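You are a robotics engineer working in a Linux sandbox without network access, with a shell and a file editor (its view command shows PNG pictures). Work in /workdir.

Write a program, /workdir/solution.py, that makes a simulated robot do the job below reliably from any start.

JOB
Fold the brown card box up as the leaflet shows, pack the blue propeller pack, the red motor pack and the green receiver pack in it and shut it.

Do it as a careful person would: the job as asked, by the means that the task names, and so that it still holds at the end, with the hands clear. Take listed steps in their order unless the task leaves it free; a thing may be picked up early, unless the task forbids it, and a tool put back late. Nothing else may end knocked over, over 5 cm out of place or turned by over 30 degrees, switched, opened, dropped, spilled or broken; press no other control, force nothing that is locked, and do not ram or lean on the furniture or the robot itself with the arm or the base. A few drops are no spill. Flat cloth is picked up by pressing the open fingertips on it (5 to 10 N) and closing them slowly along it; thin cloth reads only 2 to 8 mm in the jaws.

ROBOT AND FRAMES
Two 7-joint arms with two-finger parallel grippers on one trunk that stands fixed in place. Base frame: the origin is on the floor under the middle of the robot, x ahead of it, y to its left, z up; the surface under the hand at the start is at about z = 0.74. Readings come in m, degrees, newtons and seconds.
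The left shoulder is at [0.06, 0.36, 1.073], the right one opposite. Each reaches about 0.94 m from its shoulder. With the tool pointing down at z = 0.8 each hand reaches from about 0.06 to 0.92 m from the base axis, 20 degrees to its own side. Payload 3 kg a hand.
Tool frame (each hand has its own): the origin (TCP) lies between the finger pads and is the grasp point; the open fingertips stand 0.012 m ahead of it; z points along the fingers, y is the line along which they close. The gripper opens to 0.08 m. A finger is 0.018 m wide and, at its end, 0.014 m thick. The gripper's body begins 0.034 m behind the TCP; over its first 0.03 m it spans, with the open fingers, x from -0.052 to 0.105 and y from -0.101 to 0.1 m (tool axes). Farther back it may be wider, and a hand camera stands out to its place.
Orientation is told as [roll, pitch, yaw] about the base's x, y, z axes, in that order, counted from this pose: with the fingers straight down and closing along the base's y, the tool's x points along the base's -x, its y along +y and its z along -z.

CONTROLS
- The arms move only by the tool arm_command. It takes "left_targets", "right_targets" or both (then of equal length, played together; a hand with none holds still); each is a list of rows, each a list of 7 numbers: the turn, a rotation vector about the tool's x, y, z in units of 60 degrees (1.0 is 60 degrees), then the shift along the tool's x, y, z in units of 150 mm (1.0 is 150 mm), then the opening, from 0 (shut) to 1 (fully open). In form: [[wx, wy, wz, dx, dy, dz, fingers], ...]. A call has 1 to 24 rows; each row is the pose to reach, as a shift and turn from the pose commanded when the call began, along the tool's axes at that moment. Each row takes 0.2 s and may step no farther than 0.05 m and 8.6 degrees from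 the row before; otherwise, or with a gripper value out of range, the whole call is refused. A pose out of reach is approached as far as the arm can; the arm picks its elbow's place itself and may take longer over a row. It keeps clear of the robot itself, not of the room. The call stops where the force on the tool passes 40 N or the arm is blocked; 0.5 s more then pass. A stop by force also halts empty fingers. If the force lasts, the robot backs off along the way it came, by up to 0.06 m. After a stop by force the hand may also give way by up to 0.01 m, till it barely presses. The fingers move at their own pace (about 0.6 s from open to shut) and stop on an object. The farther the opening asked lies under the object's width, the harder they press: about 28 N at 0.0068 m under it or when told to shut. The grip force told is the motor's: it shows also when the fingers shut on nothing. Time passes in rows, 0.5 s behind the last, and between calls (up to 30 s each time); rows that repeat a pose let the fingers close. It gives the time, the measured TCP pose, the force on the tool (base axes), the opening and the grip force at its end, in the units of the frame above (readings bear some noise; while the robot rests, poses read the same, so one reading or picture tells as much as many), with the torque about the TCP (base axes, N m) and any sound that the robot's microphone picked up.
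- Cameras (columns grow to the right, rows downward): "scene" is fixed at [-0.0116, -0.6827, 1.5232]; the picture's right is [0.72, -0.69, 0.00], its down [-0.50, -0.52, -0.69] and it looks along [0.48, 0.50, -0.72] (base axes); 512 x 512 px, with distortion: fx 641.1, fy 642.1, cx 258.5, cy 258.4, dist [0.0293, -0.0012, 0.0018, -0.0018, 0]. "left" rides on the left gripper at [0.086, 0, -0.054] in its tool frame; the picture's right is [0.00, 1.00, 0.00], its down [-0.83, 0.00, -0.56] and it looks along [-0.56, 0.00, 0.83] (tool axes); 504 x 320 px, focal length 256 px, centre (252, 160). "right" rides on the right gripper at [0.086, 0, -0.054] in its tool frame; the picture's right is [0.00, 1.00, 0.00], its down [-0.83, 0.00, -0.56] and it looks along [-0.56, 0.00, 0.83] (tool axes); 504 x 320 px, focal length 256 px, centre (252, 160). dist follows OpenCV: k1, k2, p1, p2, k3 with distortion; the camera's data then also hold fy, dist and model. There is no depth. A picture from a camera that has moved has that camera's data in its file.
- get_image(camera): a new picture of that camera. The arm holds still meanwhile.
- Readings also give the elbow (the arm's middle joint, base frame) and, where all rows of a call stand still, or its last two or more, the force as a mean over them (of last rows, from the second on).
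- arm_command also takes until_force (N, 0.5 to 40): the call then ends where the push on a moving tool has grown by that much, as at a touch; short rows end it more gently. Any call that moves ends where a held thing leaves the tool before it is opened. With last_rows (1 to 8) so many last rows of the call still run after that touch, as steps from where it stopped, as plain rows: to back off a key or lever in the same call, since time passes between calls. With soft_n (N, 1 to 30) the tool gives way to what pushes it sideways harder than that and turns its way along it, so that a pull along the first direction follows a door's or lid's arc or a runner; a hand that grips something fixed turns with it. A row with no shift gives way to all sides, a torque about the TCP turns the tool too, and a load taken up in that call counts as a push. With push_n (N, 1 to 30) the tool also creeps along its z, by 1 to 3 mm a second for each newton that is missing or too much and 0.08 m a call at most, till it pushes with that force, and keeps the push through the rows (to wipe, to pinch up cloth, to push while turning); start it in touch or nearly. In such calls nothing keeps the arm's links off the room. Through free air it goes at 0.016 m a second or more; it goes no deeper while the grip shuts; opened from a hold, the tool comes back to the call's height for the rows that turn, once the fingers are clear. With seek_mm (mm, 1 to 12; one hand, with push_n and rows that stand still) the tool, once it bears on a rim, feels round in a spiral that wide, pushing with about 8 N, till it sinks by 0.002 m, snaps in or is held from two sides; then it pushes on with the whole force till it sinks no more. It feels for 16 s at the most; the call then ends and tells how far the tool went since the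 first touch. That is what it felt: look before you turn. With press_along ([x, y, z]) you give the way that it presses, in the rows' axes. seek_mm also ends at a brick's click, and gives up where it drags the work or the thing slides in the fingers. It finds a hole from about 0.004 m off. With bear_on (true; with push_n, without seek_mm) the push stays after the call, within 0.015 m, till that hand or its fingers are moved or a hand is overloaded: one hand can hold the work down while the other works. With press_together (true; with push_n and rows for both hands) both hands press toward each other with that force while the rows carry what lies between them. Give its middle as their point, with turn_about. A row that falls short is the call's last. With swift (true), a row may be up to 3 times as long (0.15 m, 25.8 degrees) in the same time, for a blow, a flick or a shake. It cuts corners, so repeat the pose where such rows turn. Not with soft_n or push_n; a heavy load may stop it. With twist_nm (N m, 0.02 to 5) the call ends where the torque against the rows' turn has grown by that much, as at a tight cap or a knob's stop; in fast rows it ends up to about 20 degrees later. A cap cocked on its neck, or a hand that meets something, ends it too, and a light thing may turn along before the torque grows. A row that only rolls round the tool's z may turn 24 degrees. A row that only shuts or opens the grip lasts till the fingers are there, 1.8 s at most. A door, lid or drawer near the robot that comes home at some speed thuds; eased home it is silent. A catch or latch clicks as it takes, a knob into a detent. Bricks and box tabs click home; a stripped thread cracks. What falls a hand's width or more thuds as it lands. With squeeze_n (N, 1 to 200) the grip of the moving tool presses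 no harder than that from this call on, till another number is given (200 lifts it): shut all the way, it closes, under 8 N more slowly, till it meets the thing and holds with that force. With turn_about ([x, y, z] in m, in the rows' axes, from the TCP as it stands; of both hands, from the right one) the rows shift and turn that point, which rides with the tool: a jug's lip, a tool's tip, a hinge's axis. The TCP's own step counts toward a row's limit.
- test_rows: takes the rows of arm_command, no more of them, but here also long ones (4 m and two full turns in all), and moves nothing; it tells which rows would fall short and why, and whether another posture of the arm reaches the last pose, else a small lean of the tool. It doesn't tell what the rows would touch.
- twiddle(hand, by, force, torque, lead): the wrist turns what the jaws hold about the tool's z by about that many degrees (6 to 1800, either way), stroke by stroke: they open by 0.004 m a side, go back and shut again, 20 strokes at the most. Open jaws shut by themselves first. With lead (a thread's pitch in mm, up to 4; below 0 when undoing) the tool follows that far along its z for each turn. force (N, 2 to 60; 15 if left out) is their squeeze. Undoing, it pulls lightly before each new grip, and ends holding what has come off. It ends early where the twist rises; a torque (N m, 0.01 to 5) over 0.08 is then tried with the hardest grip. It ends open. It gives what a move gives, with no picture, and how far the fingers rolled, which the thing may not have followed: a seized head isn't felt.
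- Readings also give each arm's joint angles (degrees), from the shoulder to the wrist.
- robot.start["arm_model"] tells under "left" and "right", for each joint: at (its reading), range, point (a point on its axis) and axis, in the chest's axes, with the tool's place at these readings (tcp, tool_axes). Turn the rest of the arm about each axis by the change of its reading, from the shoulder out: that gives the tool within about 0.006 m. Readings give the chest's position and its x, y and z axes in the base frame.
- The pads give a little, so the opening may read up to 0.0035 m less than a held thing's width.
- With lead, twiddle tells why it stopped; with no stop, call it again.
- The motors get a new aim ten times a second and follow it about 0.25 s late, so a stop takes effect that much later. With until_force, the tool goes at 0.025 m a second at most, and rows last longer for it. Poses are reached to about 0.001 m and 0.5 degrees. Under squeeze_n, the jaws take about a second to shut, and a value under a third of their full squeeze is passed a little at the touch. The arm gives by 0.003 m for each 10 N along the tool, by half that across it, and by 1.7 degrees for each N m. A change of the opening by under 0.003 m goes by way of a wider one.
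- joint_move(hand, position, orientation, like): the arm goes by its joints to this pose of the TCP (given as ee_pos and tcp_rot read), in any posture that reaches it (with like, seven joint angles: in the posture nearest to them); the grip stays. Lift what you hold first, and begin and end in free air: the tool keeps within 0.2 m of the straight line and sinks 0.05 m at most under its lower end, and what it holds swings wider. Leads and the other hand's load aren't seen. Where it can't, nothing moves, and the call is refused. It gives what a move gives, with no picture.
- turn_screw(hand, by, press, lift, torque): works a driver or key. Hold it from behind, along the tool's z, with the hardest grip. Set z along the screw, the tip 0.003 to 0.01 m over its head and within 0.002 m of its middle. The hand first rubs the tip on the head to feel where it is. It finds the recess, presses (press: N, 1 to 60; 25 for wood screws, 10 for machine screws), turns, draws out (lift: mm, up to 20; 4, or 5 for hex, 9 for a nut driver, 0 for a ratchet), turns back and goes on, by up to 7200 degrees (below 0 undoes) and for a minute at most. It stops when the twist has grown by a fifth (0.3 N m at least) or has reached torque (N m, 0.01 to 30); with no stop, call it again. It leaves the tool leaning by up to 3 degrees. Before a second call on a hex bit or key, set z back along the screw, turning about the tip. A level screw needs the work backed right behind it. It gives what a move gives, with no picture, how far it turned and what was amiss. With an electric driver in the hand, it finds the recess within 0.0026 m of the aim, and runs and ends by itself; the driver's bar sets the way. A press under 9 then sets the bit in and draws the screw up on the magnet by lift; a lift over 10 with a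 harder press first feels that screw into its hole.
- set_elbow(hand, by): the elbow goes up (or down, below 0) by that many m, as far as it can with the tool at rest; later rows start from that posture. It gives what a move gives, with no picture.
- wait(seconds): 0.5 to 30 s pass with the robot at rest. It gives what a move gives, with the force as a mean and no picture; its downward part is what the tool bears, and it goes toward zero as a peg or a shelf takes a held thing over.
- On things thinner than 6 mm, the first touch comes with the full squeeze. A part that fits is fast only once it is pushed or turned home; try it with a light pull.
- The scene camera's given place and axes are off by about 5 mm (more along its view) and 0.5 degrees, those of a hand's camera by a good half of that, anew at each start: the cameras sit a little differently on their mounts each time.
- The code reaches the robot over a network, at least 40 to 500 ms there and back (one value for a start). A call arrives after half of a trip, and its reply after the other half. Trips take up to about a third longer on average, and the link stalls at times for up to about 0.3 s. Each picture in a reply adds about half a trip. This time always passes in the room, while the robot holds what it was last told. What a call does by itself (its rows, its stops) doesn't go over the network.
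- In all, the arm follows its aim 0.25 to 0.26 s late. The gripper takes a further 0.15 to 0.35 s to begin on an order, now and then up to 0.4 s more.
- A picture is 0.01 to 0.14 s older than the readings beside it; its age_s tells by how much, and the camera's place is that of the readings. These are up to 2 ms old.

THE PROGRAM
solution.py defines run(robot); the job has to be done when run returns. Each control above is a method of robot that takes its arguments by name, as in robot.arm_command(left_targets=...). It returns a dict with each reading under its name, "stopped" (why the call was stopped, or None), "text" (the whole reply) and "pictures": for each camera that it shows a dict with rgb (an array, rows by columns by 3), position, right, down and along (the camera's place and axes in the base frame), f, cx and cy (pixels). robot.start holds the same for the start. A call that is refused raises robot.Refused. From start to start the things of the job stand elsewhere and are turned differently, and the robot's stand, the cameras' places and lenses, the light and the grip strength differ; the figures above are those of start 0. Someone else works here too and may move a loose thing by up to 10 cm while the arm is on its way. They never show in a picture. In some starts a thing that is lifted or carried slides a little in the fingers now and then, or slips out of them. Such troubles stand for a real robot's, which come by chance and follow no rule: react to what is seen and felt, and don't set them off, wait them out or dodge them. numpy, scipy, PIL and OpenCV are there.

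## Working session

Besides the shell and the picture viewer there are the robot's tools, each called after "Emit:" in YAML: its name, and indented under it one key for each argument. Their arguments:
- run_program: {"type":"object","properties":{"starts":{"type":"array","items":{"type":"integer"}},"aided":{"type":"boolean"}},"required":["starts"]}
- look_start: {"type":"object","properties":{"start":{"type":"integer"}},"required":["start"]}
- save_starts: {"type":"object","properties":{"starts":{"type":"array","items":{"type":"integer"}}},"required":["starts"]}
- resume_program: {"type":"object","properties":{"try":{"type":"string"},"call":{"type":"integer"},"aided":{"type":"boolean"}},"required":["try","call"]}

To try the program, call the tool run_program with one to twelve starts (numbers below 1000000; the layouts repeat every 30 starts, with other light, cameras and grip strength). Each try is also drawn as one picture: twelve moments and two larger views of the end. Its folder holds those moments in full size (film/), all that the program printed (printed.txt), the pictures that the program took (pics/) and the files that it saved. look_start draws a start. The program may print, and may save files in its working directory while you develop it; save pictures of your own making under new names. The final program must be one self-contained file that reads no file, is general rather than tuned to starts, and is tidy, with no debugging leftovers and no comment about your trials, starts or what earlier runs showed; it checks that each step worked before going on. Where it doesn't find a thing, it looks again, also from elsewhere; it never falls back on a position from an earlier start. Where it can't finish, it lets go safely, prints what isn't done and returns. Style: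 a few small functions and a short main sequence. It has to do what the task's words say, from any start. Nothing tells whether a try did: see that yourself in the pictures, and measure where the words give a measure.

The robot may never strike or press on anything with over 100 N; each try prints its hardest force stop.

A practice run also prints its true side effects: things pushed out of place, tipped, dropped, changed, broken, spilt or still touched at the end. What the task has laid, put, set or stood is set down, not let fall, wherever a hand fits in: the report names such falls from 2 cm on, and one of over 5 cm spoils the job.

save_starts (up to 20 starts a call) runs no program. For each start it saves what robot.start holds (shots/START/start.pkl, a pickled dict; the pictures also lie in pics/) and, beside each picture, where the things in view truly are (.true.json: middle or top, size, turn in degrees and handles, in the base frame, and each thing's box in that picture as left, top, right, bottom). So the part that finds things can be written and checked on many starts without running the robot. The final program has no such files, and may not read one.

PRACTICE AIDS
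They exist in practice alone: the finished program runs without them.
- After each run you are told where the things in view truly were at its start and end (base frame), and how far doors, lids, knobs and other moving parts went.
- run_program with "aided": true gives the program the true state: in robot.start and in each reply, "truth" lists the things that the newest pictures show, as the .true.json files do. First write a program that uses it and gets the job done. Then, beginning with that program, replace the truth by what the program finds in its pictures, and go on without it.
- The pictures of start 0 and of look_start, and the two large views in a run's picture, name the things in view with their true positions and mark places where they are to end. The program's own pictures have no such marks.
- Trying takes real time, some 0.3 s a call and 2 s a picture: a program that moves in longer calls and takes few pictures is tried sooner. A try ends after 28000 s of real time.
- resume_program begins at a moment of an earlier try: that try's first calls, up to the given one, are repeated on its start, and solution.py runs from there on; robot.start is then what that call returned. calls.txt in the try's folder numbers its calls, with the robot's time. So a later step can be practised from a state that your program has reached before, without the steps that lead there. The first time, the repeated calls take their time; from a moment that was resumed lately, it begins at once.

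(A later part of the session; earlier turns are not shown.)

```bash
cd /workdir; ls; wc -l src/*.py; cat src/motion.py
```

```text
__pycache__
dev
mk.sh
old
parts.py
pics
runs
shots
solution.py
src
start0
   23 src/aided.py
   74 src/debug.py
  330 src/fold.py
  299 src/main.py
  155 src/motion.py
   43 src/scan.py
   12 src/t1.py
   13 src/t2.py
   21 src/t3.py
   21 src/t4.py
   31 src/t5.py
    8 src/t6.py
    2 src/t7.py
   14 src/t8.py
    9 src/t9.py
    8 src/tr.py
  312 src/vision.py
 1375 total
"""Fold a card mailer box, pack three packs in it and shut it.

Lengths are in mm and angles in degrees.  The box's own frame has its origin on the table under the
middle of the base, x across the box (away from the robot), y toward the front wall and z up.
"""
import re
from collections import Counter, namedtuple
from functools import partial
from itertools import product

import cv2
import numpy as np
from scipy.ndimage import gaussian_filter1d
from scipy.spatial.transform import Rotation

HANDS = ("left", "right")
DOWN = np.diag([-1.0, 1.0, -1.0])
TABLE, CLEAR = 740.0, 90.0
Pose = namedtuple("Pose", "place axes gap pace", defaults=[40.0])


class Trouble(Exception):
    """A step did not come out as it should."""


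def vec(*values):
    return np.array(values, float)


def turn(axis, angle):
    return Rotation.from_euler(axis, angle, degrees=True).as_matrix()


def polar(radius, angle):
    return radius * vec(np.cos(np.radians(angle)), np.sin(np.radians(angle)))


# ---------------------------------------------------------------- arms

class Arms:
    """Moves the hands through poses given in the base frame."""

    def __init__(self, robot):
        self.robot, self.reading, self.clicks = robot, robot.start, 0
        self.aim = {hand: self.pose(hand) for hand in HANDS}

    def pose(self, hand):
        r = self.reading
        return Pose(1000 * vec(*r[hand + "_ee_pos"]), turn("xyz", r[hand + "_tcp_rot"]) @ DOWN,
                    float(np.clip(1000 * r[hand + "_gripper_width"], 0, 80)))

    def force(self, hand):
        return vec(*self.reading.get(hand + "_mean force", self.reading[hand + "_ft_force"]))

    def look(self, camera):
        return self.robot.get_image(camera=camera)["pictures"][camera]

    def between(self, paths):
        """Cuts the hands' ways into rows, so that both hands reach each of their poses together."""
        last, rows = {hand: self.aim[hand] for hand in paths}, {hand: [] for hand in paths}
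        for index in range(max(map(len, paths.values()))):
            goals = {hand: path[min(index, len(path) - 1)] for hand, path in paths.items()}
            spins = {h: Rotation.from_matrix(last[h].axes.T @ goal.axes).as_rotvec() for h, goal in goals.items()}
            count = max(max(1, np.linalg.norm(goal.place - last[h].place) / goal.pace, np.degrees(np.linalg.norm(spins[h])) / 8)
                        for h, goal in goals.items())
            for part in np.linspace(0, 1, int(np.ceil(count - 1e-6)) + 1)[1:]:
                for h, goal in goals.items():
                    rows[h].append(Pose(last[h].place + part * (goal.place - last[h].place),
                                        last[h].axes @ Rotation.from_rotvec(part * spins[h]).as_matrix(), goal.gap))
            last = goals
        return rows

    def row(self, hand, pose):
        start = self.aim[hand]
        spin = np.degrees(Rotation.from_matrix(start.axes.T @ pose.axes).as_rotvec())
        return [*(spin / 60).tolist(), *(start.axes.T @ (pose.place - start.place) / 150).tolist(), pose.gap / 80]

    def play(self, paths, limits):
        """Sends one call of rows and tells why it was stopped, if it was."""
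        rows = {hand + "_targets": [self.row(hand, pose) for pose in path] for hand, path in paths.items()}
        self.reading = self.robot.arm_command(**rows, **limits)
        self.aim.update({hand: path[-1] for hand, path in paths.items()})
        self.clicks += self.reading["text"].count("click")
        why = self.reading["stopped"] or ("out of reach" if "out of reach" in self.reading["text"] else None)
        for hand in HANDS:
            pose, aim = self.pose(hand), self.aim[hand]
            astray = np.linalg.norm(self.force(hand)) < 1.8 and np.linalg.norm(pose.place - aim.place) > 1.8
            if why or astray:
                self.aim[hand] = pose._replace(gap=aim.gap)
        return why

    def move(self, rest=0, spare=2, **paths_and_limits):
        """Plays left=[poses] and right=[poses], each at its pace in mm a row, and tells why it was stopped, if it was.

        After a jolt that has passed, both hands take up their poses again and the move goes on.
        """
        limits = {k: v for k, v in paths_and_limits.items() if k not in HANDS}
        paths = self.between({h: p for h, p in paths_and_limits.items() if h in HANDS})
        paths = {h: p + p[-1:] * rest for h, p in paths.items()}
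        for first in range(0, max(map(len, paths.values())), 24):
            before = {h: [self.aim[h]._replace(pace=3)] for h in HANDS}
            why = self.play({h: p[first:first + 24] for h, p in paths.items()}, limits)
            if why and spare and re.search(r"held thing left|limit at 4. N", why):
                row = re.search(r"row (\d+)", why)
                reached = first + max(0, int(row[1]) - 2) if row else first
                again = {h: [p[reached]._replace(pace=3), *p[reached + 1:]] for h, p in paths.items()}
                return self.move(spare=spare - 1, **{**before, **again}, **limits)
            if why:
                return why
        return None

    def both(self, **paths_and_options):
        why = self.move(**paths_and_options)
        if why:
            raise Trouble(f"a move was stopped: {why}")

    def go(self, hand, *poses, **options):
        self.both(**{hand: poses}, **options)

    def shifted(self, hand, shift=(0, 0, 0), gap=None, pace=40):
        aim = self.aim[hand]
        return Pose(aim.place + shift, aim.axes, aim.gap if gap is None else gap, pace)

    def grip(self, hand, gap, squeeze=200):
        """Opens or shuts the fingers, waits till they are there or bear on something, and tells their opening."""
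        for _ in range(3):
            self.go(hand, self.shifted(hand, gap=gap), rest=1, squeeze_n=squeeze)
            if abs(self.pose(hand).gap - gap) < 1.5 or (gap == 0 and self.reading[hand + "_gripper_force"] > 5):
                break
        return self.pose(hand).gap


class Frame:
    """A place and a turn on the table, with the size of what lies there; poses of the fingertips are told in it."""

    def __init__(self, x, y, yaw, size=(0, 0, 0)):
        self.origin, self.yaw, self.axes, self.size = vec(x, y, TABLE), yaw, turn("z", yaw), size

    def point(self, x, y, z=0.0):
        return self.origin + self.axes @ (x, y, z)

    def local(self, points):
        return (points - self.origin) @ self.axes

    def sub(self, x, y, yaw=0, size=(0, 0, 0)):
        return Frame(*self.point(x, y)[:2], self.yaw + yaw, size)

    def toward(self, other, part):
        return Frame(*(self.origin + part * (other.origin - self.origin))[:2], self.yaw + part * (other.yaw - self.yaw))

    def tip(self, x, y, z, yaw=0, gap=0, lean=(0, 0), at=(0, 0), pace=40):
        """The pose that puts the point `at` of the fingertips' plane there; the wrist leans toward +x, +y."""
        axes = self.axes @ turn("y", lean[0]) @ turn("x", -lean[1]) @ turn("z", yaw) @ DOWN
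        return Pose(self.point(x, y, z) - axes @ (*at, 12), axes, gap, pace)
```

```bash
cd /workdir; cat src/fold.py
```

```text
# ---------------------------------------------------------------- folding

CARD, WALL, SIDE_X, WALL_Y, EAR_Y = 3.0, 51.0, 71.5, 86.5, 83.3
INNER_Y, INNER, LID, WING_X, WING, FLAP = 144.4, 49.6, 162.9, 67.2, 43.3, 43.2
ACROSS = {"left": -90, "right": 90}
AWAY = {"left": 1, "right": -1}
OTHER = {"left": "right", "right": "left"}
LANE = {"left": 100, "right": -190}
SIDES, ENDS = ((1, "far"), (-1, "near")), ((1, "front"), (-1, "back"))
SHOULDER = {"left": (60, 360), "right": (60, -360)}
HIGH, GIVE, STARTED = 170.0, 0.37, 7
LEAFLET, TABLE_LEFT, TABLE_BACK = 420.0, 392.0, 185.0


def fingertips(pose):
    return pose.place + 12 * pose.axes[:, 2]


def level(pose, height):
    """The pose straight over or under this one with the fingertips at that height."""
    return pose._replace(place=pose.place + (0, 0, TABLE + height - fingertips(pose)[2]), pace=45)


def raised(pose, height):
    return max(pose._replace(pace=45), level(pose, height), key=lambda choice: choice.place[2])


def travel(arms, box, height=CLEAR, **goals):
    """Brings the hands up, apart and over their new poses, so that they only turn where they are clear of each other."""
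    def aside(hand, pose):
        x, y, z = box.local(pose.place)
        return pose._replace(place=box.point(np.clip(x, -20, 80), AWAY[hand] * max(AWAY[hand] * y, abs(LANE[hand])), z))

    paths = {}
    for hand, goal in goals.items():
        start, goal = raised(arms.aim[hand], height), raised(goal, height)
        paths[hand] = [arms.shifted(hand, (0, 0, 8), pace=8), start, aside(hand, start), aside(hand, goal), goal]
    arms.both(**paths)


def pinning(spot, z=CARD, gap=80, lean=-22):
    """The pose that touches the card at `spot` and height z, with the wrist leaning out of the way."""
    return spot.tip(0, 0, z + 0.15 * abs(lean), 0, gap, (lean, 0))


def pin(arms, box, hand, touch, ready, force=28, height=CLEAR):
    """Presses the box down with one hand at the pose `touch`, while the other hand comes over the pose `ready`."""
    travel(arms, box, height, **{hand: touch, OTHER[hand]: ready})
    steps = ((25, 45), (4, 11), (-1, 1.3), (-GIVE * (force - 4), 2.5))
    arms.go(hand, *[touch._replace(place=touch.place + (0, 0, z), pace=pace) for z, pace in steps], rest=2)
    for _ in range(3):
        if abs(excess := arms.force(hand)[2] - force) > 2.5:
            arms.go(hand, arms.shifted(hand, (0, 0, GIVE * np.clip(excess, -10, 10))), rest=2)


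def pin_end(arms, box, hand, y, ready, force=28, height=CLEAR, **how):
    pin(arms, box, hand, pinning(box.sub(0, y, ACROSS[hand]), **how), ready, force, height)


def lowered(pose):
    return [pose._replace(place=pose.place + (0, 0, z), pace=pace) for z, pace in ((18, 45), (4, 8), (0, 2))]


def square_blank(arms, box, goal):
    """Pushes the flat blank sideways to `goal` by its edges, with one finger at each end."""
    front, back = (np.sign(goal.local(box.point(0, y))[0]) for y in (158, -325))
    choices = [(69, -325, 0)] if back > 0 else [(-69, -325, 25), (-130, -105, 25)][:1 if box.fold["near side"] > STARTED else 2]
    spots = {"left": (front * (SIDE_X + 9), 158, -24 * (goal.local(box.point(0, 158))[0] > 40)),
             "right": max(choices, key=lambda spot: np.linalg.norm(box.point(*spot[:2])[:2] - SHOULDER["right"]))}
    starts = {hand: box.tip(x + 9 * np.sign(x), y + 5 * AWAY[hand], 1.5 + 0.155 * abs(lean), lean=(lean, 0))
              for hand, (x, y, lean) in spots.items()}
    travel(arms, box, **starts)
    arms.both(**{hand: lowered(start) for hand, start in starts.items()})
    arms.both(**{hand: [goal.tip(x, y, 1.5 + 0.155 * abs(lean), lean=(lean, 0), pace=8)] for hand, (x, y, lean) in spots.items()})


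def shove_blank(arms, box, way):
    """Pushes the flat blank lengthwise by the end of its flap."""
    def fingers(y):
        return box.tip(0, y - WALL_Y - WALL - LID - FLAP, 1.2, ACROSS["right"], 60, (0, -4), (-9, 0), 12)

    travel(arms, box, left=box.tip(0, 200, HIGH), right=fingers(-10))
    arms.go("right", *lowered(fingers(-10)), fingers(way), fingers(way - 8))


def lift_edge(arms, hand, hinge, finger, length, force):
    """Slides a fingertip up to a flat panel's free edge, pushes it toward its crease and lifts it by friction.

    `finger` makes a pose of the tip's distance from the crease and its height.
    """
    def go(*steps):
        poses = [finger(x, z)._replace(pace=pace) for x, z, pace in steps]
        arms.go(hand, *[pose._replace(place=pose.place + (0, 0, low)) for pose in poses], rest=2)
        return arms.force(hand) @ hinge.axes

    depth, low = -7.5, 1.5
    push, _, bearing = go((length + 6, 20, 45), (length + 6, 3, 8), (length + 6, 0, 1.5))
    while push < force:
        depth, low = depth + 1.5, low + np.clip(max(GIVE * (bearing - 2.5), TABLE + 0.8 - fingertips(arms.pose(hand))[2]), -1.5, 1.5)
        if depth > 18:
            raise Trouble("the card's edge was not felt")
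        push, _, bearing = go((length - depth, 0, 1.5))
    go(*[(*polar(length, tilt) - (depth - np.interp(tilt, (20, 50), (0, push / 3.5 - 2)), 0), 40) for tilt in np.linspace(3, 50, 14)])


def crack(arms, box, hand, touch, hinge, yaw, length, force):
    """Starts a fold with the side of the shut fingers and lets it spring back, while the other hand pins the card."""
    def finger(x, z):
        return hinge.tip(x, 0, z, yaw, 0, (np.clip(z / 2 - 4, -2, 12), 0), (polar(9, yaw)[0], 0), 6)

    pin(arms, box, OTHER[hand], touch, finger(length + 6, 0), 30)
    lift_edge(arms, hand, hinge, finger, length, force)
    arms.go(hand, *[finger(*polar(length, tilt) - (0, 2)) for tilt in np.linspace(50, 15, 7)], finger(length + 8, 10))


def crack_across(arms, box, side, x, y, length):
    """Starts a fold at the far or the near side, pinning the card in line with the push."""
    if side > 0:
        crack(arms, box, "right", pinning(box.sub(-35, y + 25), lean=-20), box.sub(x, y - 20), 0, length, 16)
    else:
        crack(arms, box, "left", pinning(box.sub(35, y - 25), lean=25), box.sub(-x, y + 20, 180), 180, length, 16)


def crease(arms, box, hand, touch, side, hinge, y, length, angle, lean=0):
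    """Folds a started panel at one side over to `angle` with a finger's pad, and lets it spring back."""
    def pad(x, z, pace=40):
        return box.tip(side * (hinge + x - 25), y, z + 0.15 * lean, ACROSS[hand], 50, (0, lean * AWAY[hand]), pace=pace)

    def pushing(tilt, pace=8):
        along = polar(length - 1.2, tilt) - (0, 10.8) if tilt < 90 else polar(length - 12, tilt)
        return pad(*along + polar(CARD / 2, tilt - 90) + (0, CARD / 2), pace)

    pin(arms, box, OTHER[hand], touch, pad(length + 5, 0))
    arms.go(hand, pad(length + 5, 26), pad(length + 5, 7, 8))
    for part in np.array_split(np.arange(angle, 16, -8)[::-1], 2):
        arms.go(hand, *[pushing(tilt) for tilt in part], rest=1)
    arms.go(hand, pad(12, length - 8, 12), pad(12, 70))


def start_side(arms, box, side):
    crack_across(arms, box, side, SIDE_X, 0, WALL)


def fold_side(arms, box, side):
    crease(arms, box, "left", pinning(box.sub(0, -155, ACROSS["right"])), side, SIDE_X, 20, WALL, 130)


def fold_ear(arms, box, side, end):
    """Sweeps one ear round and then pinches it toward its side wall, so that it comes to rest square."""
    def jaws(x, y, gap, z=35, pace=40):
        return box.tip(side * x, end * y, z, ACROSS[hand], gap, (0, 10 * AWAY[hand]), pace=pace)

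    def behind(angle, z=35):
        hinge, radius = np.interp(angle, (110, 130), (78, SIDE_X)), np.interp(angle, (25, 70), (48, 40))
        along, facing = polar(1, 90 + angle), polar(1, angle)
        x, y = (hinge, EAR_Y) + radius * along + (CARD / 2 + np.abs(facing) @ (7, 9)) * facing
        gap = np.interp(angle, (35, 88, 108, 128, 145, 165), (0, 60, 60, 46, 33, 20))
        return jaws(x + 7 + gap / 2, y, gap, z)

    hand, pinned = ("left", -155) if end > 0 else ("left", -250) if side < 0 else ("right", 177)
    pin_end(arms, box, OTHER[hand], pinned, jaws(117, 131, 0))
    arms.go(hand, jaws(117, 131, 0, pace=20), jaws(97, 131, 0, pace=10), *map(behind, (5, 20, 35, *np.linspace(41, 88, 9))), rest=2)
    arms.go(hand, *map(behind, np.linspace(94, 160, 12)), *[jaws(68, 47, gap) for gap in (20, 20, 15)], rest=2)
    arms.go(hand, *map(behind, np.linspace(155, 85, 8)), behind(85), behind(85, z=85))


def raise_front(arms, box):
    """Stands the front wall up by its far edge and lets it spring back."""
    def finger(y, z, lean=0, pace=8):
        return box.tip(0, y, z, ACROSS["left"], 0, (0, lean), (-9, 0), pace)

    def around(radius, angle, lower=0):
        return finger(*(WALL_Y, CARD / 2 - lower) + polar(radius, angle), np.interp(angle, (25, 55, 95), (0, 15, 36)), 16)

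    crack(arms, box, "left", pinning(box.sub(0, -15, ACROSS["right"]), lean=-20), box.sub(0, INNER_Y, 90), 180, INNER, 8)
    arms.go("left", finger(199, 7), finger(187, 10), *[around(np.interp(a, (15, 25, 40), (102, 98, 97)), a, 12) for a in range(17, 56, 3)], rest=1)
    arms.go("left", *[around(86, a) for a in range(54, 115, 5)], rest=1)
    arms.go("left", *[around(90, a) for a in (100, 85, 70, 55)], finger(170, 70, 15, 16), finger(175, 110, 0, 16))


def on_ears(box, angle, over=0, pace=4):
    """The right hand's pose on the two back ears when the side walls stand at that angle."""
    x, z = polar(42, angle) + polar(45, angle + 90)
    return box.tip(0, -84, z + over - np.interp(angle, (60, 90), (1.5, 6)), ACROSS["right"], 2 * (SIDE_X + x - 14), (0, -20), pace=pace)


def ears_excess(arms, box):
    """How much higher the back ears are under the right hand's sloping fingertips than with upright side walls."""
    _, y, z = box.local(fingertips(arms.pose("right")))
    return z - 0.36 * (y + EAR_Y) - 45.4


def hold_sides(arms, box):
    """Presses both back ears down till the side walls stand upright."""
    arms.go("right", on_ears(box, 60, 16, 15), *[on_ears(box, angle) for angle in np.linspace(60, 86.5, 12)], rest=3)
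    for _ in range(4):
        excess, spare = ears_excess(arms, box), GIVE * (33 - arms.force("right")[2])
        if excess > 0.3 and spare > 0.5:
            arms.go("right", arms.shifted("right", (0, 0, -min(1.8 * excess, 3, spare)), pace=1), rest=3)
    if abs(ears_excess(arms, box)) > 1.5:
        raise Trouble("the side walls did not come upright")


def lock_front(arms, box):
    """Rolls the front wall over the ears and presses its tabs home, while the right hand holds the side walls upright."""
    def jaws(inner, outer, z, pace=8):
        return box.tip(0, (inner + outer) / 2, z, 0, outer - inner, pace=pace)

    def leading(y, z):
        return jaws(y + 14, y + 74, z)

    travel(arms, box, 110, left=leading(165, 0), right=on_ears(box, 60))
    hold_sides(arms, box)
    arms.go("left", leading(165, 85), leading(143, 80), *[leading(*(WALL_Y, 1.5) + polar(107 - a / 5, a)) for a in range(55, 91, 7)], rest=1)
    arms.go("left", *[leading(*p) for p in ((75, 90), (62, 89), (50, 87), (40, 83), (31, 76), (26, 68), (25, 61), (25, 56))], rest=1)
    for steps in (((41.5, 95, 48), (45, 93, 41), (50, 91, 35), (54, 90, 28), (54, 90, 20), (54, 90, 13)),
                  ((59, 90, 13), (64, 90, 13), (69, 90, 13), (74, 90, 13), (78, 89, 13), (83.3, 83.3, 13))):
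        arms.go("left", *[jaws(*step) for step in steps for _ in range(2)], rest=2)
    arms.clicks, y = 0, box.local(arms.pose("left").place)[1]
    for gap, z in ((10, 12), (10, 5), (10, 1), (10, -2), (0, 4), (10, 1), (10, -3), (0, 4), (10, 1), (14, -3)):
        if arms.clicks < 2:
            y += np.clip(0.25 * (arms.force("left") @ box.axes[:, 1] + 2), -2, 2)
            ease = np.clip(-ears_excess(arms, box), 0, 1)
            arms.both(left=[jaws(y - gap / 2, y + gap / 2, z, 1.5)], right=[arms.shifted("right", (0, 0, ease))], rest=3)
    arms.go("left", jaws(y - 14, y + 14, 8), rest=3, squeeze_n=200)
    if arms.clicks < 2:
        raise Trouble("the front wall's tabs did not click home")


def slide(arms, box, goal):
    """Draws the tray to `goal` by its front wall."""
    def jaws(frame, gap, pace=40):
        return frame.tip(0, EAR_Y, 30, 0, gap, pace=pace)

    travel(arms, box, left=jaws(box, 36))
    arms.go("left", jaws(box, 36, 15))
    if not 5 < arms.grip("left", 0, 15) < 16:
        raise Trouble("the front wall is not in the fingers")
    arms.go("left", jaws(goal, 0, 12), rest=2)
    arms.grip("left", 36)


def start_wing(arms, box, side):
    crack_across(arms, box, side, WING_X, -236, WING)


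def fold_wing(arms, box, side):
    if side > 0:
        crease(arms, box, "right", pinning(box.sub(0, -81, ACROSS["left"]), 49, lean=-18), 1, WING_X, -255, WING, 177, 15)
    else:
        crease(arms, box, "left", pinning(box.sub(0, -330, ACROSS["right"]), gap=70), -1, WING_X, -215, WING, 177, 17)


def lid_point(wall, lid, along, across=0):
    """Where (y, z) a point of the lid is, with the back wall and the lid folded by these angles."""
    y, z = (WALL_Y, CARD / 2) + polar(WALL, wall) + polar(along, wall + lid) + polar(across, wall + lid + 90)
    return -y, z


def lift_lid(arms, box):
    """Lifts the lid off the table by its far wing."""
    def jaws(angle, gap, across=14, pace=15):
        return box.tip(WING_X, *lid_point(angle, 0, 125, across), ACROSS["right"], gap, (0, angle - 20), pace=pace)

    pin_end(arms, box, "left", 76, jaws(0, 40), 26, z=54, lean=-30)
    arms.go("right", jaws(0, 40), rest=1)
    if not 1 < arms.grip("right", 0, 12) < 6:
        raise Trouble("the wing is not in the fingers")
    arms.go("right", *[jaws(angle, 0) for angle in (*range(4, 61, 4), 52, 44, 36, 28, 20)], rest=1)
    arms.grip("right", 30)
    arms.go("right", jaws(20, 30, CLEAR, 30))


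def raise_back(arms, box):
    """Takes the flap between the fingers, stands the back wall up by it and then creases it."""
    def fork(wall, lid, flap, heading, gap=6, out=-14, pace=15):
        y, z = lid_point(wall, lid, LID + polar(28, flap)[0], polar(28, flap)[1]) + polar(out, 180 - heading)
        return box.tip(30, y, z, 0, gap, (0, heading - 90), pace=pace)

    def turned(wall, lid, heading, **how):
        return fork(wall, lid, heading - wall - lid, heading, **how)

    wall, lid, flap = (box.fold[name] for name in ("back wall", "lid", "flap"))
    pin_end(arms, box, "left", 76, fork(wall, lid, flap, 55, 56, 70), 26, 140, z=54, lean=-36)
    arms.go("right", fork(wall, lid, flap, 55, 56, 70, 40), fork(wall, lid, flap, 55, 56), rest=1)
    arms.go("right", *[fork(wall + (45 - wall) * k, lid + (8 - lid) * k, flap, 55, 56 - 50 * k) for k in np.linspace(0, 1, 12)], rest=2)
    arms.go("right", *[turned(a, 10, max(55, a - 5)) for a in np.linspace(48, 92, 12)], rest=2)
    arms.go("right", *[turned(a, 8, 87 + (92 - a) * 0.62) for a in np.linspace(88, 24, 12)], rest=2)
    arms.go("right", *[turned(a, 8, 110) for a in (30, 36, 42, 48, 54)], rest=1)
    arms.go("right", *[turned(a, 4, a + 55) for a in (48, 42, 36)], turned(32, 2, 87, gap=50), rest=2)
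    arms.go("right", turned(32, 2, 87, gap=50, out=50, pace=30))


def on_lid(box, wall, lid, along=151, across=-CARD / 2, pace=16):
    """The right hand's pose with its fingertips on the outside of the lid."""
    return box.tip(0, *lid_point(wall, lid, along, across), ACROSS["right"], 64, (0, -50), (-9, 0), pace)


def swing_lid(arms, box):
    """Pushes the lid up and over with the right hand, and holds it ajar."""
    wall = box.fold["back wall"] - 8
    behind = on_lid(box, wall + 8, 0, 250, 25, 40)
    pin_end(arms, box, "left", 78, behind, 18, 180, z=54, lean=-38)
    arms.go("right", behind, on_lid(box, wall, 0, 215, pace=30), on_lid(box, wall, 0), rest=1)
    arms.go("right", *[on_lid(box, a, np.interp(a, (35, 55), (0, 10))) for a in np.linspace(wall, 91, 16)],
            *[on_lid(box, 91, a) for a in np.linspace(14, 42, 8)], rest=1)
    arms.go("left", arms.shifted("left", box.axes @ (0, 8, 10), pace=6), arms.shifted("left", box.axes @ (0, 70, 30), pace=20),
            box.tip(0, 170, 150, 0, 30, (0, 34)))
    arms.go("right", *[on_lid(box, 91, a, pace=8) for a in np.linspace(46, 61, 5)], rest=1)


def tuck_flap(arms, box):
    """Takes the lid over with the left hand, bends the flap in behind the front wall and presses the lid shut."""
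    def astride(lid, flap, lever=22, tilt=52, pace=5):
        y, z = lid_point(90, lid, *(LID, 0) + polar(lever, flap) + polar(CARD / 2, flap - 90))
        return box.tip(0, y, z, 0, 30, (0, tilt + lid - 90), (0, 15), pace)

    def pressing(lid, lean=8, gap=60, pace=4):
        return box.tip(0, *lid_point(90, lid, 138, -CARD / 2), 0, gap, (0, lean), (0, -gap / 2), pace)

    def backing(away, z=47, pace=5):
        return box.tip(0, -WALL_Y - away, z, ACROSS["right"], 64, (0, -32), (-9, 0), pace)

    arms.go("left", astride(52, 49, 32, 72, 30), astride(62, 52, 30, 62), rest=1)
    arms.go("right", on_lid(box, 91, 61, 120, -20), backing(20, 117, 30), backing(20, pace=20), backing(0), rest=1)
    arms.go("left", *[astride(62 + 3 * k, 52 + 54 * k, 30 - 8 * k, 62 - 10 * k) for k in np.linspace(0.1, 1, 10)], rest=2)
    arms.go("left", *[astride(lid, 106, pace=3) for lid in (69, 73, 77)], rest=2)
    arms.go("left", pressing(77, 24, 32), pressing(77, 8, 36), pressing(77), pressing(83, pace=3), pressing(89.5, pace=2), rest=2)
    arms.both(left=[pressing(80, pace=3)], right=[backing(15, pace=3)])
```

```bash
cd /workdir; cat src/main.py
```

```text
# ---------------------------------------------------------------- packing

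GRIP_Z, CARRY_Z = 10, 76
GRIPPER = vec(*[(x, y, -34) for x in (-30, 30) for y in (-102, -50, 50, 102)], (-52, 0, -70), (105, -20, -40), (105, 20, -40))
Hold = namedtuple("Hold", "shift turn width")


def outline(spot):
    """Points over the rectangle that something covers on the table."""
    return vec(*[spot.point(x * spot.size[0], y * spot.size[1]) for x, y in product(np.linspace(-0.5, 0.5, 5), repeat=2)])


def distances(points, spot):
    """How far each point lies outside of that rectangle."""
    return (np.abs(spot.local(points)[:, :2]) - np.divide(spot.size[:2], 2)).max(axis=1)


def hand_at(spot, hold):
    return spot.sub(hold.shift, 0, hold.turn, (18, hold.width + 46))


def room(eyes, pack, spot, hold):
    """How much room the left hand has when it holds the pack so at that spot."""
    hand = hand_at(spot, hold)
    if not -150 < (hand.yaw + 180) % 360 - 180 < 66:
        return -100
    pose = hand.tip(0, 0, GRIP_Z)
    x, y, z = eyes.leaflet.local(pose.place + GRIPPER @ pose.axes.T).T
    taken = np.vstack([outline(hand), outline(spot)])
    walls = distances(outline(hand), eyes.box.sub(0, 0, 0, (2 * SIDE_X, 2 * WALL_Y)))
    return min(np.maximum(0.5 * z - 0.866 * x, np.abs(y) - LEAFLET / 2).min(), TABLE_BACK - x.max(),
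               np.linalg.norm(pose.place[:2] - SHOULDER["left"]) - 295, max(8 + walls.min(), 4 - walls.max()),
               *[10 + distances(taken, at).min() for other, at in eyes.packs.items() if other != pack])


def best_hold(eyes, pack):
    spot = eyes.packs[pack]
    length, width, _ = spot.size
    holds = [Hold(shift, turn, width) for shift in (0, -length / 4, length / 4) for turn in (0, 180)]
    holds += [Hold(0, turn, length) for turn in (90, -90) if length < 60]
    return max(holds, key=lambda hold: min(20, room(eyes, pack, spot, hold)) - abs(hold.shift) / 4 - hold.width / 8)


def holds_it(arms, hold):
    return abs(arms.pose("left").gap - hold.width) < 7


def find_pack(arms, eyes, pack):
    """Looks for a pack from high over several parts of the table."""
    beside = max(60, eyes.leaflet.origin[1] + 300 - eyes.box.origin[1])
    for y, lean in ((beside, 10), (beside, 24), (60, 20), (beside + 70, 14)):
        view = work_line(eyes).tip(28, y, 240, 0, 80, (lean, 0))
        arms.go("left", raised(arms.aim["left"], CARRY_Z + 20), level(view, CARRY_Z + 60), view, rest=1)
        if eyes.see_pack(pack):
            return
    raise Trouble(f"the {pack.name} was not found")


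def pick(arms, eyes, pack):
    """Comes over a pack, looks whether it is still there, grips it and lifts it."""
    for _ in range(4):
        spot, hold = eyes.packs[pack], best_hold(eyes, pack)
        arms.go("left", raised(arms.aim["left"], CARRY_Z), hand_at(spot, hold).tip(0, 0, CARRY_Z, gap=80), rest=1)
        if not eyes.see_pack(pack):
            find_pack(arms, eyes, pack)
        if np.linalg.norm(eyes.packs[pack].origin - spot.origin) < 15:
            break
    else:
        raise Trouble(f"the {pack.name} does not keep its place")
    hold = best_hold(eyes, pack)
    hand, gap = hand_at(eyes.packs[pack], hold), min(80, hold.width + 18)
    arms.go("left", *[hand.tip(0, 0, z, gap=gap, pace=pace) for z, pace in ((CARRY_Z, 40), (66, 10), (30, 20))], rest=1)
    if arms.move(left=[hand.tip(0, 0, GRIP_Z, gap=gap, pace=5)], rest=1, until_force=10):
        raise Trouble(f"the fingers met something on their way round the {pack.name}")
    arms.grip("left", 0)
    if holds_it(arms, hold):
        arms.go("left", level(arms.aim["left"], 36)._replace(pace=10))
    if not holds_it(arms, hold):
        raise Trouble(f"the {pack.name} is not in the fingers")
    return hold


def set_down(arms, eyes, pack, hold, spot, height):
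    """Carries the held pack at `height` to the spot, lowers it till it stands, lets go and looks where it is."""
    def at(z, pace):
        return hand_at(spot, hold).tip(0, 0, z, pace=pace)

    arms.go("left", raised(arms.aim["left"], height)._replace(pace=20), at(height, 25), rest=1)
    if not holds_it(arms, hold):
        raise Trouble(f"the {pack.name} slipped out of the fingers")
    arms.move(left=[at(GRIP_Z + 14, 10), at(GRIP_Z - 2, 3)], rest=1, until_force=6)
    arms.grip("left", hold.width + 7)
    arms.go("left", raised(arms.aim["left"], CARRY_Z)._replace(pace=20))
    if not eyes.see_pack(pack):
        find_pack(arms, eyes, pack)


def in_tray(eyes, pack):
    """Whether the pack lies on the tray's floor, clear of the lid's wings and flap and of the room that the next packs need."""
    floor, corners = eyes.box.sub(0, -3, 0, (127, 152)), outline(eyes.packs[pack])
    needed = [eyes.box.sub(*later.berth, 0, vec(*later.size) + (0, 30, 0)) for later in PACKS[PACKS.index(pack) + 1:]
              if distances(outline(eyes.packs[later]), floor).max() > 0]
    return distances(corners, floor).max() < 0 and all(distances(corners, spot).min() > 0 for spot in needed)


def stow(arms, eyes, pack):
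    """Lays a pack in its berth; a long one that had to be taken by its ends goes to the tray's middle first, for a new grip."""
    arms.go("right", eyes.box.tip(40, -350, HIGH + 45, 0, 80, (24, -10)))
    hold = pick(arms, eyes, pack)
    place = pack.berth if hold.width < 50 else (0, 0)
    set_down(arms, eyes, pack, hold, eyes.box.sub(*place, -hold.turn, eyes.packs[pack].size), CARRY_Z)


def in_the_way(spot, lane):
    return any(distances(outline(spot), part).min() < 0 for part in lane)


def put_aside(arms, eyes, pack, lane):
    """Moves a pack to a free spot beside the leaflet."""
    hold, start = pick(arms, eyes, pack), eyes.packs[pack]
    spots = [eyes.leaflet.sub(x, y, -90 - hold.turn, start.size) for x in range(50, -121, -10) for y in range(280, 381, 10)]
    spots = [spot for spot in spots if not in_the_way(spot, lane) and eyes.leaflet.local(outline(spot))[:, 1].max() < TABLE_LEFT]
    spot = max(spots, key=lambda spot: min(15, room(eyes, pack, spot, hold)), default=start)
    set_down(arms, eyes, pack, hold, spot, CARRY_Z if eyes.box.fold["far side"] > STARTED else 42)


def clear_lane(arms, eyes, goal, parts):
    """Tells whether the box's way to `goal` is free, or else moves a pack out of it; `parts` are the room that the box needs."""
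    way = ((eyes.box.toward(goal, 0.5), 44), (goal, 0))
    lane = [frame.sub(0, 0, 0, np.subtract(part, less)) for frame, less in way for part in parts]
    for pack in sorted(PACKS, key=lambda pack: -eyes.packs[pack].origin[0]):
        if in_the_way(eyes.packs[pack], lane):
            put_aside(arms, eyes, pack, lane)
            return False
    return True


# ---------------------------------------------------------------- the job

BLANK_ROOM, TRAY_ROOM = ((275, 312), (205, 456)), ((190, 256),)


def work_line(eyes):
    """The box's place brought onto the line, in front of the leaflet, along which the hands have room all round it."""
    return Frame(eyes.leaflet.origin[0] - 188, eyes.box.origin[1], 0)


def blank_goal(eyes):
    """Where both arms reach all round the blank, and it needs the least room from the packs."""
    x = work_line(eyes).origin[0]
    corners = np.vstack([outline(spot) for spot in eyes.packs.values()])
    free = min(corners[np.abs(corners[:, 0] - x) < 105, 1], default=1000) - 234
    return Frame(x, max(np.interp(x, (366, 414, 464, 514), (-90, -150, -180, -160)), min(eyes.box.origin[1], free, -20)), 0)


def blank_error(eyes):
    goal = blank_goal(eyes)
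    return max(abs(goal.local(eyes.box.point(0, y))[0]) for y in (158, -325)), goal.local(eyes.box.origin)[1]


def blank_placed(eyes):
    (across, along), slack = blank_error(eyes), 3 if eyes.box.fold["far side"] > STARTED else 1
    return eyes.box.fold["front wall"] > 20 or (across < 7 * slack and -12 * slack < along < 8 * slack)


def place_blank(arms, eyes):
    box, goal, (across, along) = eyes.box, blank_goal(eyes), blank_error(eyes)
    if not clear_lane(arms, eyes, goal, BLANK_ROOM):
        return
    if across < 20 and along < -12:
        shove_blank(arms, box, -along)
    else:
        square_blank(arms, box, goal.sub(0, min(along, 0)))


def tray_goal(eyes):
    """Where both arms reach the lid."""
    x = work_line(eyes).origin[0]
    return Frame(x, max(np.interp(x, (380, 410, 464, 514), (15, -90, -100, -70)), eyes.box.origin[1]), 0)


def tray_placed(eyes):
    error = max(np.linalg.norm(tray_goal(eyes).local(eyes.box.point(0, y)) - (0, y, 0)) for y in (0, -300))
    return eyes.box.fold["back wall"] > 25 or error < (30 if eyes.box.fold["far wing"] > STARTED else 14)


def place_tray(arms, eyes):
    goal = tray_goal(eyes)
    if clear_lane(arms, eyes, goal, TRAY_ROOM):
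        slide(arms, eyes.box, goal)


def shut(arms, eyes):
    swing_lid(arms, eyes.box)
    if not eyes.see_box({"back wall": 91, "lid": 61}, ["left"]):
        raise Trouble("the box was not seen with its lid ajar")
    tuck_flap(arms, eyes.box)


Step = namedtuple("Step", "name act done expect tries", defaults=[{}, 3])


def folding(act, args, least, expect, tries=3):
    """A step that is done once the first panel in `expect` stands at that angle at least."""
    panel = next(iter(expect))
    return Step(f"fold the {panel} to {expect[panel]} degrees", lambda arms, eyes: act(arms, eyes.box, *args),
                lambda eyes: eyes.box.fold[panel] > least, expect, tries)


TRAY = [Step("lay the blank straight", place_blank, blank_placed, tries=12),
        *[folding(start_side, [side], STARTED, {f"{name} side": 19}) for side, name in SIDES],
        *[folding(fold_side, [side], 50, {f"{name} side": 63}) for side, name in SIDES],
        *[folding(fold_ear, [side, end], 60, {f"{name} {part} ear": 90}) for end, part in ENDS for side, name in SIDES[::-1]],
        folding(raise_front, [], 35, {"front wall": 47, "wall top": 17, "inner wall": 4})]
LOCK = [folding(lock_front, [], 82, {"front wall": 90, "wall top": 85, "inner wall": 95, "far side": 90, "near side": 90}, 1)]
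COVER = [Step("draw the tray along", place_tray, tray_placed, tries=7),
         *[folding(start_wing, [side], STARTED, {f"{name} wing": 19}) for side, name in SIDES],
         *[folding(fold_wing, [side], 70, {f"{name} wing": 90}) for side, name in SIDES],
         folding(lift_lid, [], 6, {"back wall": 12}),
         folding(raise_back, [], 25, {"back wall": 33, "flap": 49})]
PACKING = [Step(f"pack the {pack.name}", partial(stow, pack=pack), partial(in_tray, pack=pack), tries=5) for pack in PACKS]
SHUTTING = [Step("shut the lid", shut, lambda eyes: eyes.box.fold["lid"] > 82, {"back wall": 88, "lid": 91, "flap": 87})]


def let_go(arms):
    """Sets down a pack that is still held, and opens the fingers a little where they hold something."""
    if arms.aim["left"].gap == 0 and arms.pose("left").gap > 14:
        arms.move(left=[level(arms.aim["left"], GRIP_Z - 2)._replace(pace=8)], until_force=6)
    for hand in HANDS:
        gap = arms.pose(hand).gap
        arms.move(**{hand: [arms.shifted(hand, gap=min(80, gap + 14) if gap > 0.8 else 0)]}, rest=1, squeeze_n=200)


def stand_back(arms, eyes, lid_up=False, higher=0):
    """Brings the hands to where their cameras see the whole box."""
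    line, (height, view) = work_line(eyes), (HIGH + 20, HIGH + 45) if lid_up else (CLEAR, HIGH)
    travel(arms, line, height, **{hand: line.tip(22, LANE[hand], view + higher, 0, 80, (24, 0)) for hand in HANDS})


def look_over(arms, eyes, expect):
    """Stands back and looks at the box, if need be again and from higher up."""
    for higher in (0, 10, 70, 130):
        try:
            stand_back(arms, eyes, max(eyes.box.fold["back wall"], expect.get("back wall", 0)) > 6, higher)
            if eyes.see_box(expect):
                return
        except Trouble as trouble:
            print(f"While standing back: {trouble}")
    raise Trouble("the box was not found")


def work(arms, eyes, steps):
    """Does the first step that is not done yet and looks at the outcome, till all are done."""
    tries = Counter()
    while step := next((step for step in steps if not step.done(eyes)), None):
        tries[step.name] += 1
        if tries[step.name] > step.tries:
            raise Trouble(f"could not {step.name}")
        try:
            step.act(arms, eyes)
        except Trouble as trouble:
            print(f"While trying to {step.name}: {trouble}")
            let_go(arms)
        look_over(arms, eyes, step.expect)


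def survey(arms, eyes):
    """Finds the things from high up, and then views the blank from two more ways with each hand to set the cameras right."""
    for y in (-60, -10, -110, -60):
        high = {hand: Frame(390, y, 0).tip(0, 1.15 * LANE[hand], 290, 0, 80, (20, 0)) for hand in HANDS}
        arms.both(**{hand: [arms.shifted(hand, (420 - arms.aim[hand].place[0], 0, 0)), high[hand]] for hand in HANDS}, rest=1)
        if not eyes.find_things(views := eyes.views()):
            continue
        arms.both(**{hand: [work_line(eyes).tip(25, LANE[hand], HIGH - 30, ACROSS[hand], 80)] for hand in HANDS}, rest=1)
        views += eyes.views()
        stand_back(arms, eyes)
        if eyes.find_things(views + eyes.views()):
            break
    else:
        raise Trouble("the blank and the leaflet were not found")
    for pack in PACKS:
        if pack not in eyes.packs:
            find_pack(arms, eyes, pack)


def run(robot):
    arms = Arms(robot)
    eyes = Eyes(arms)
    try:
        survey(arms, eyes)
        for steps in (TRAY, LOCK, COVER, PACKING, SHUTTING):
            work(arms, eyes, steps)
        print("The box is folded, packed and shut.")
    except (Trouble, robot.Refused) as trouble:
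        let_go(arms)
        arms.move(**{hand: [raised(arms.aim[hand], HIGH)] for hand in HANDS})
        print("The job is not finished:", trouble)
```

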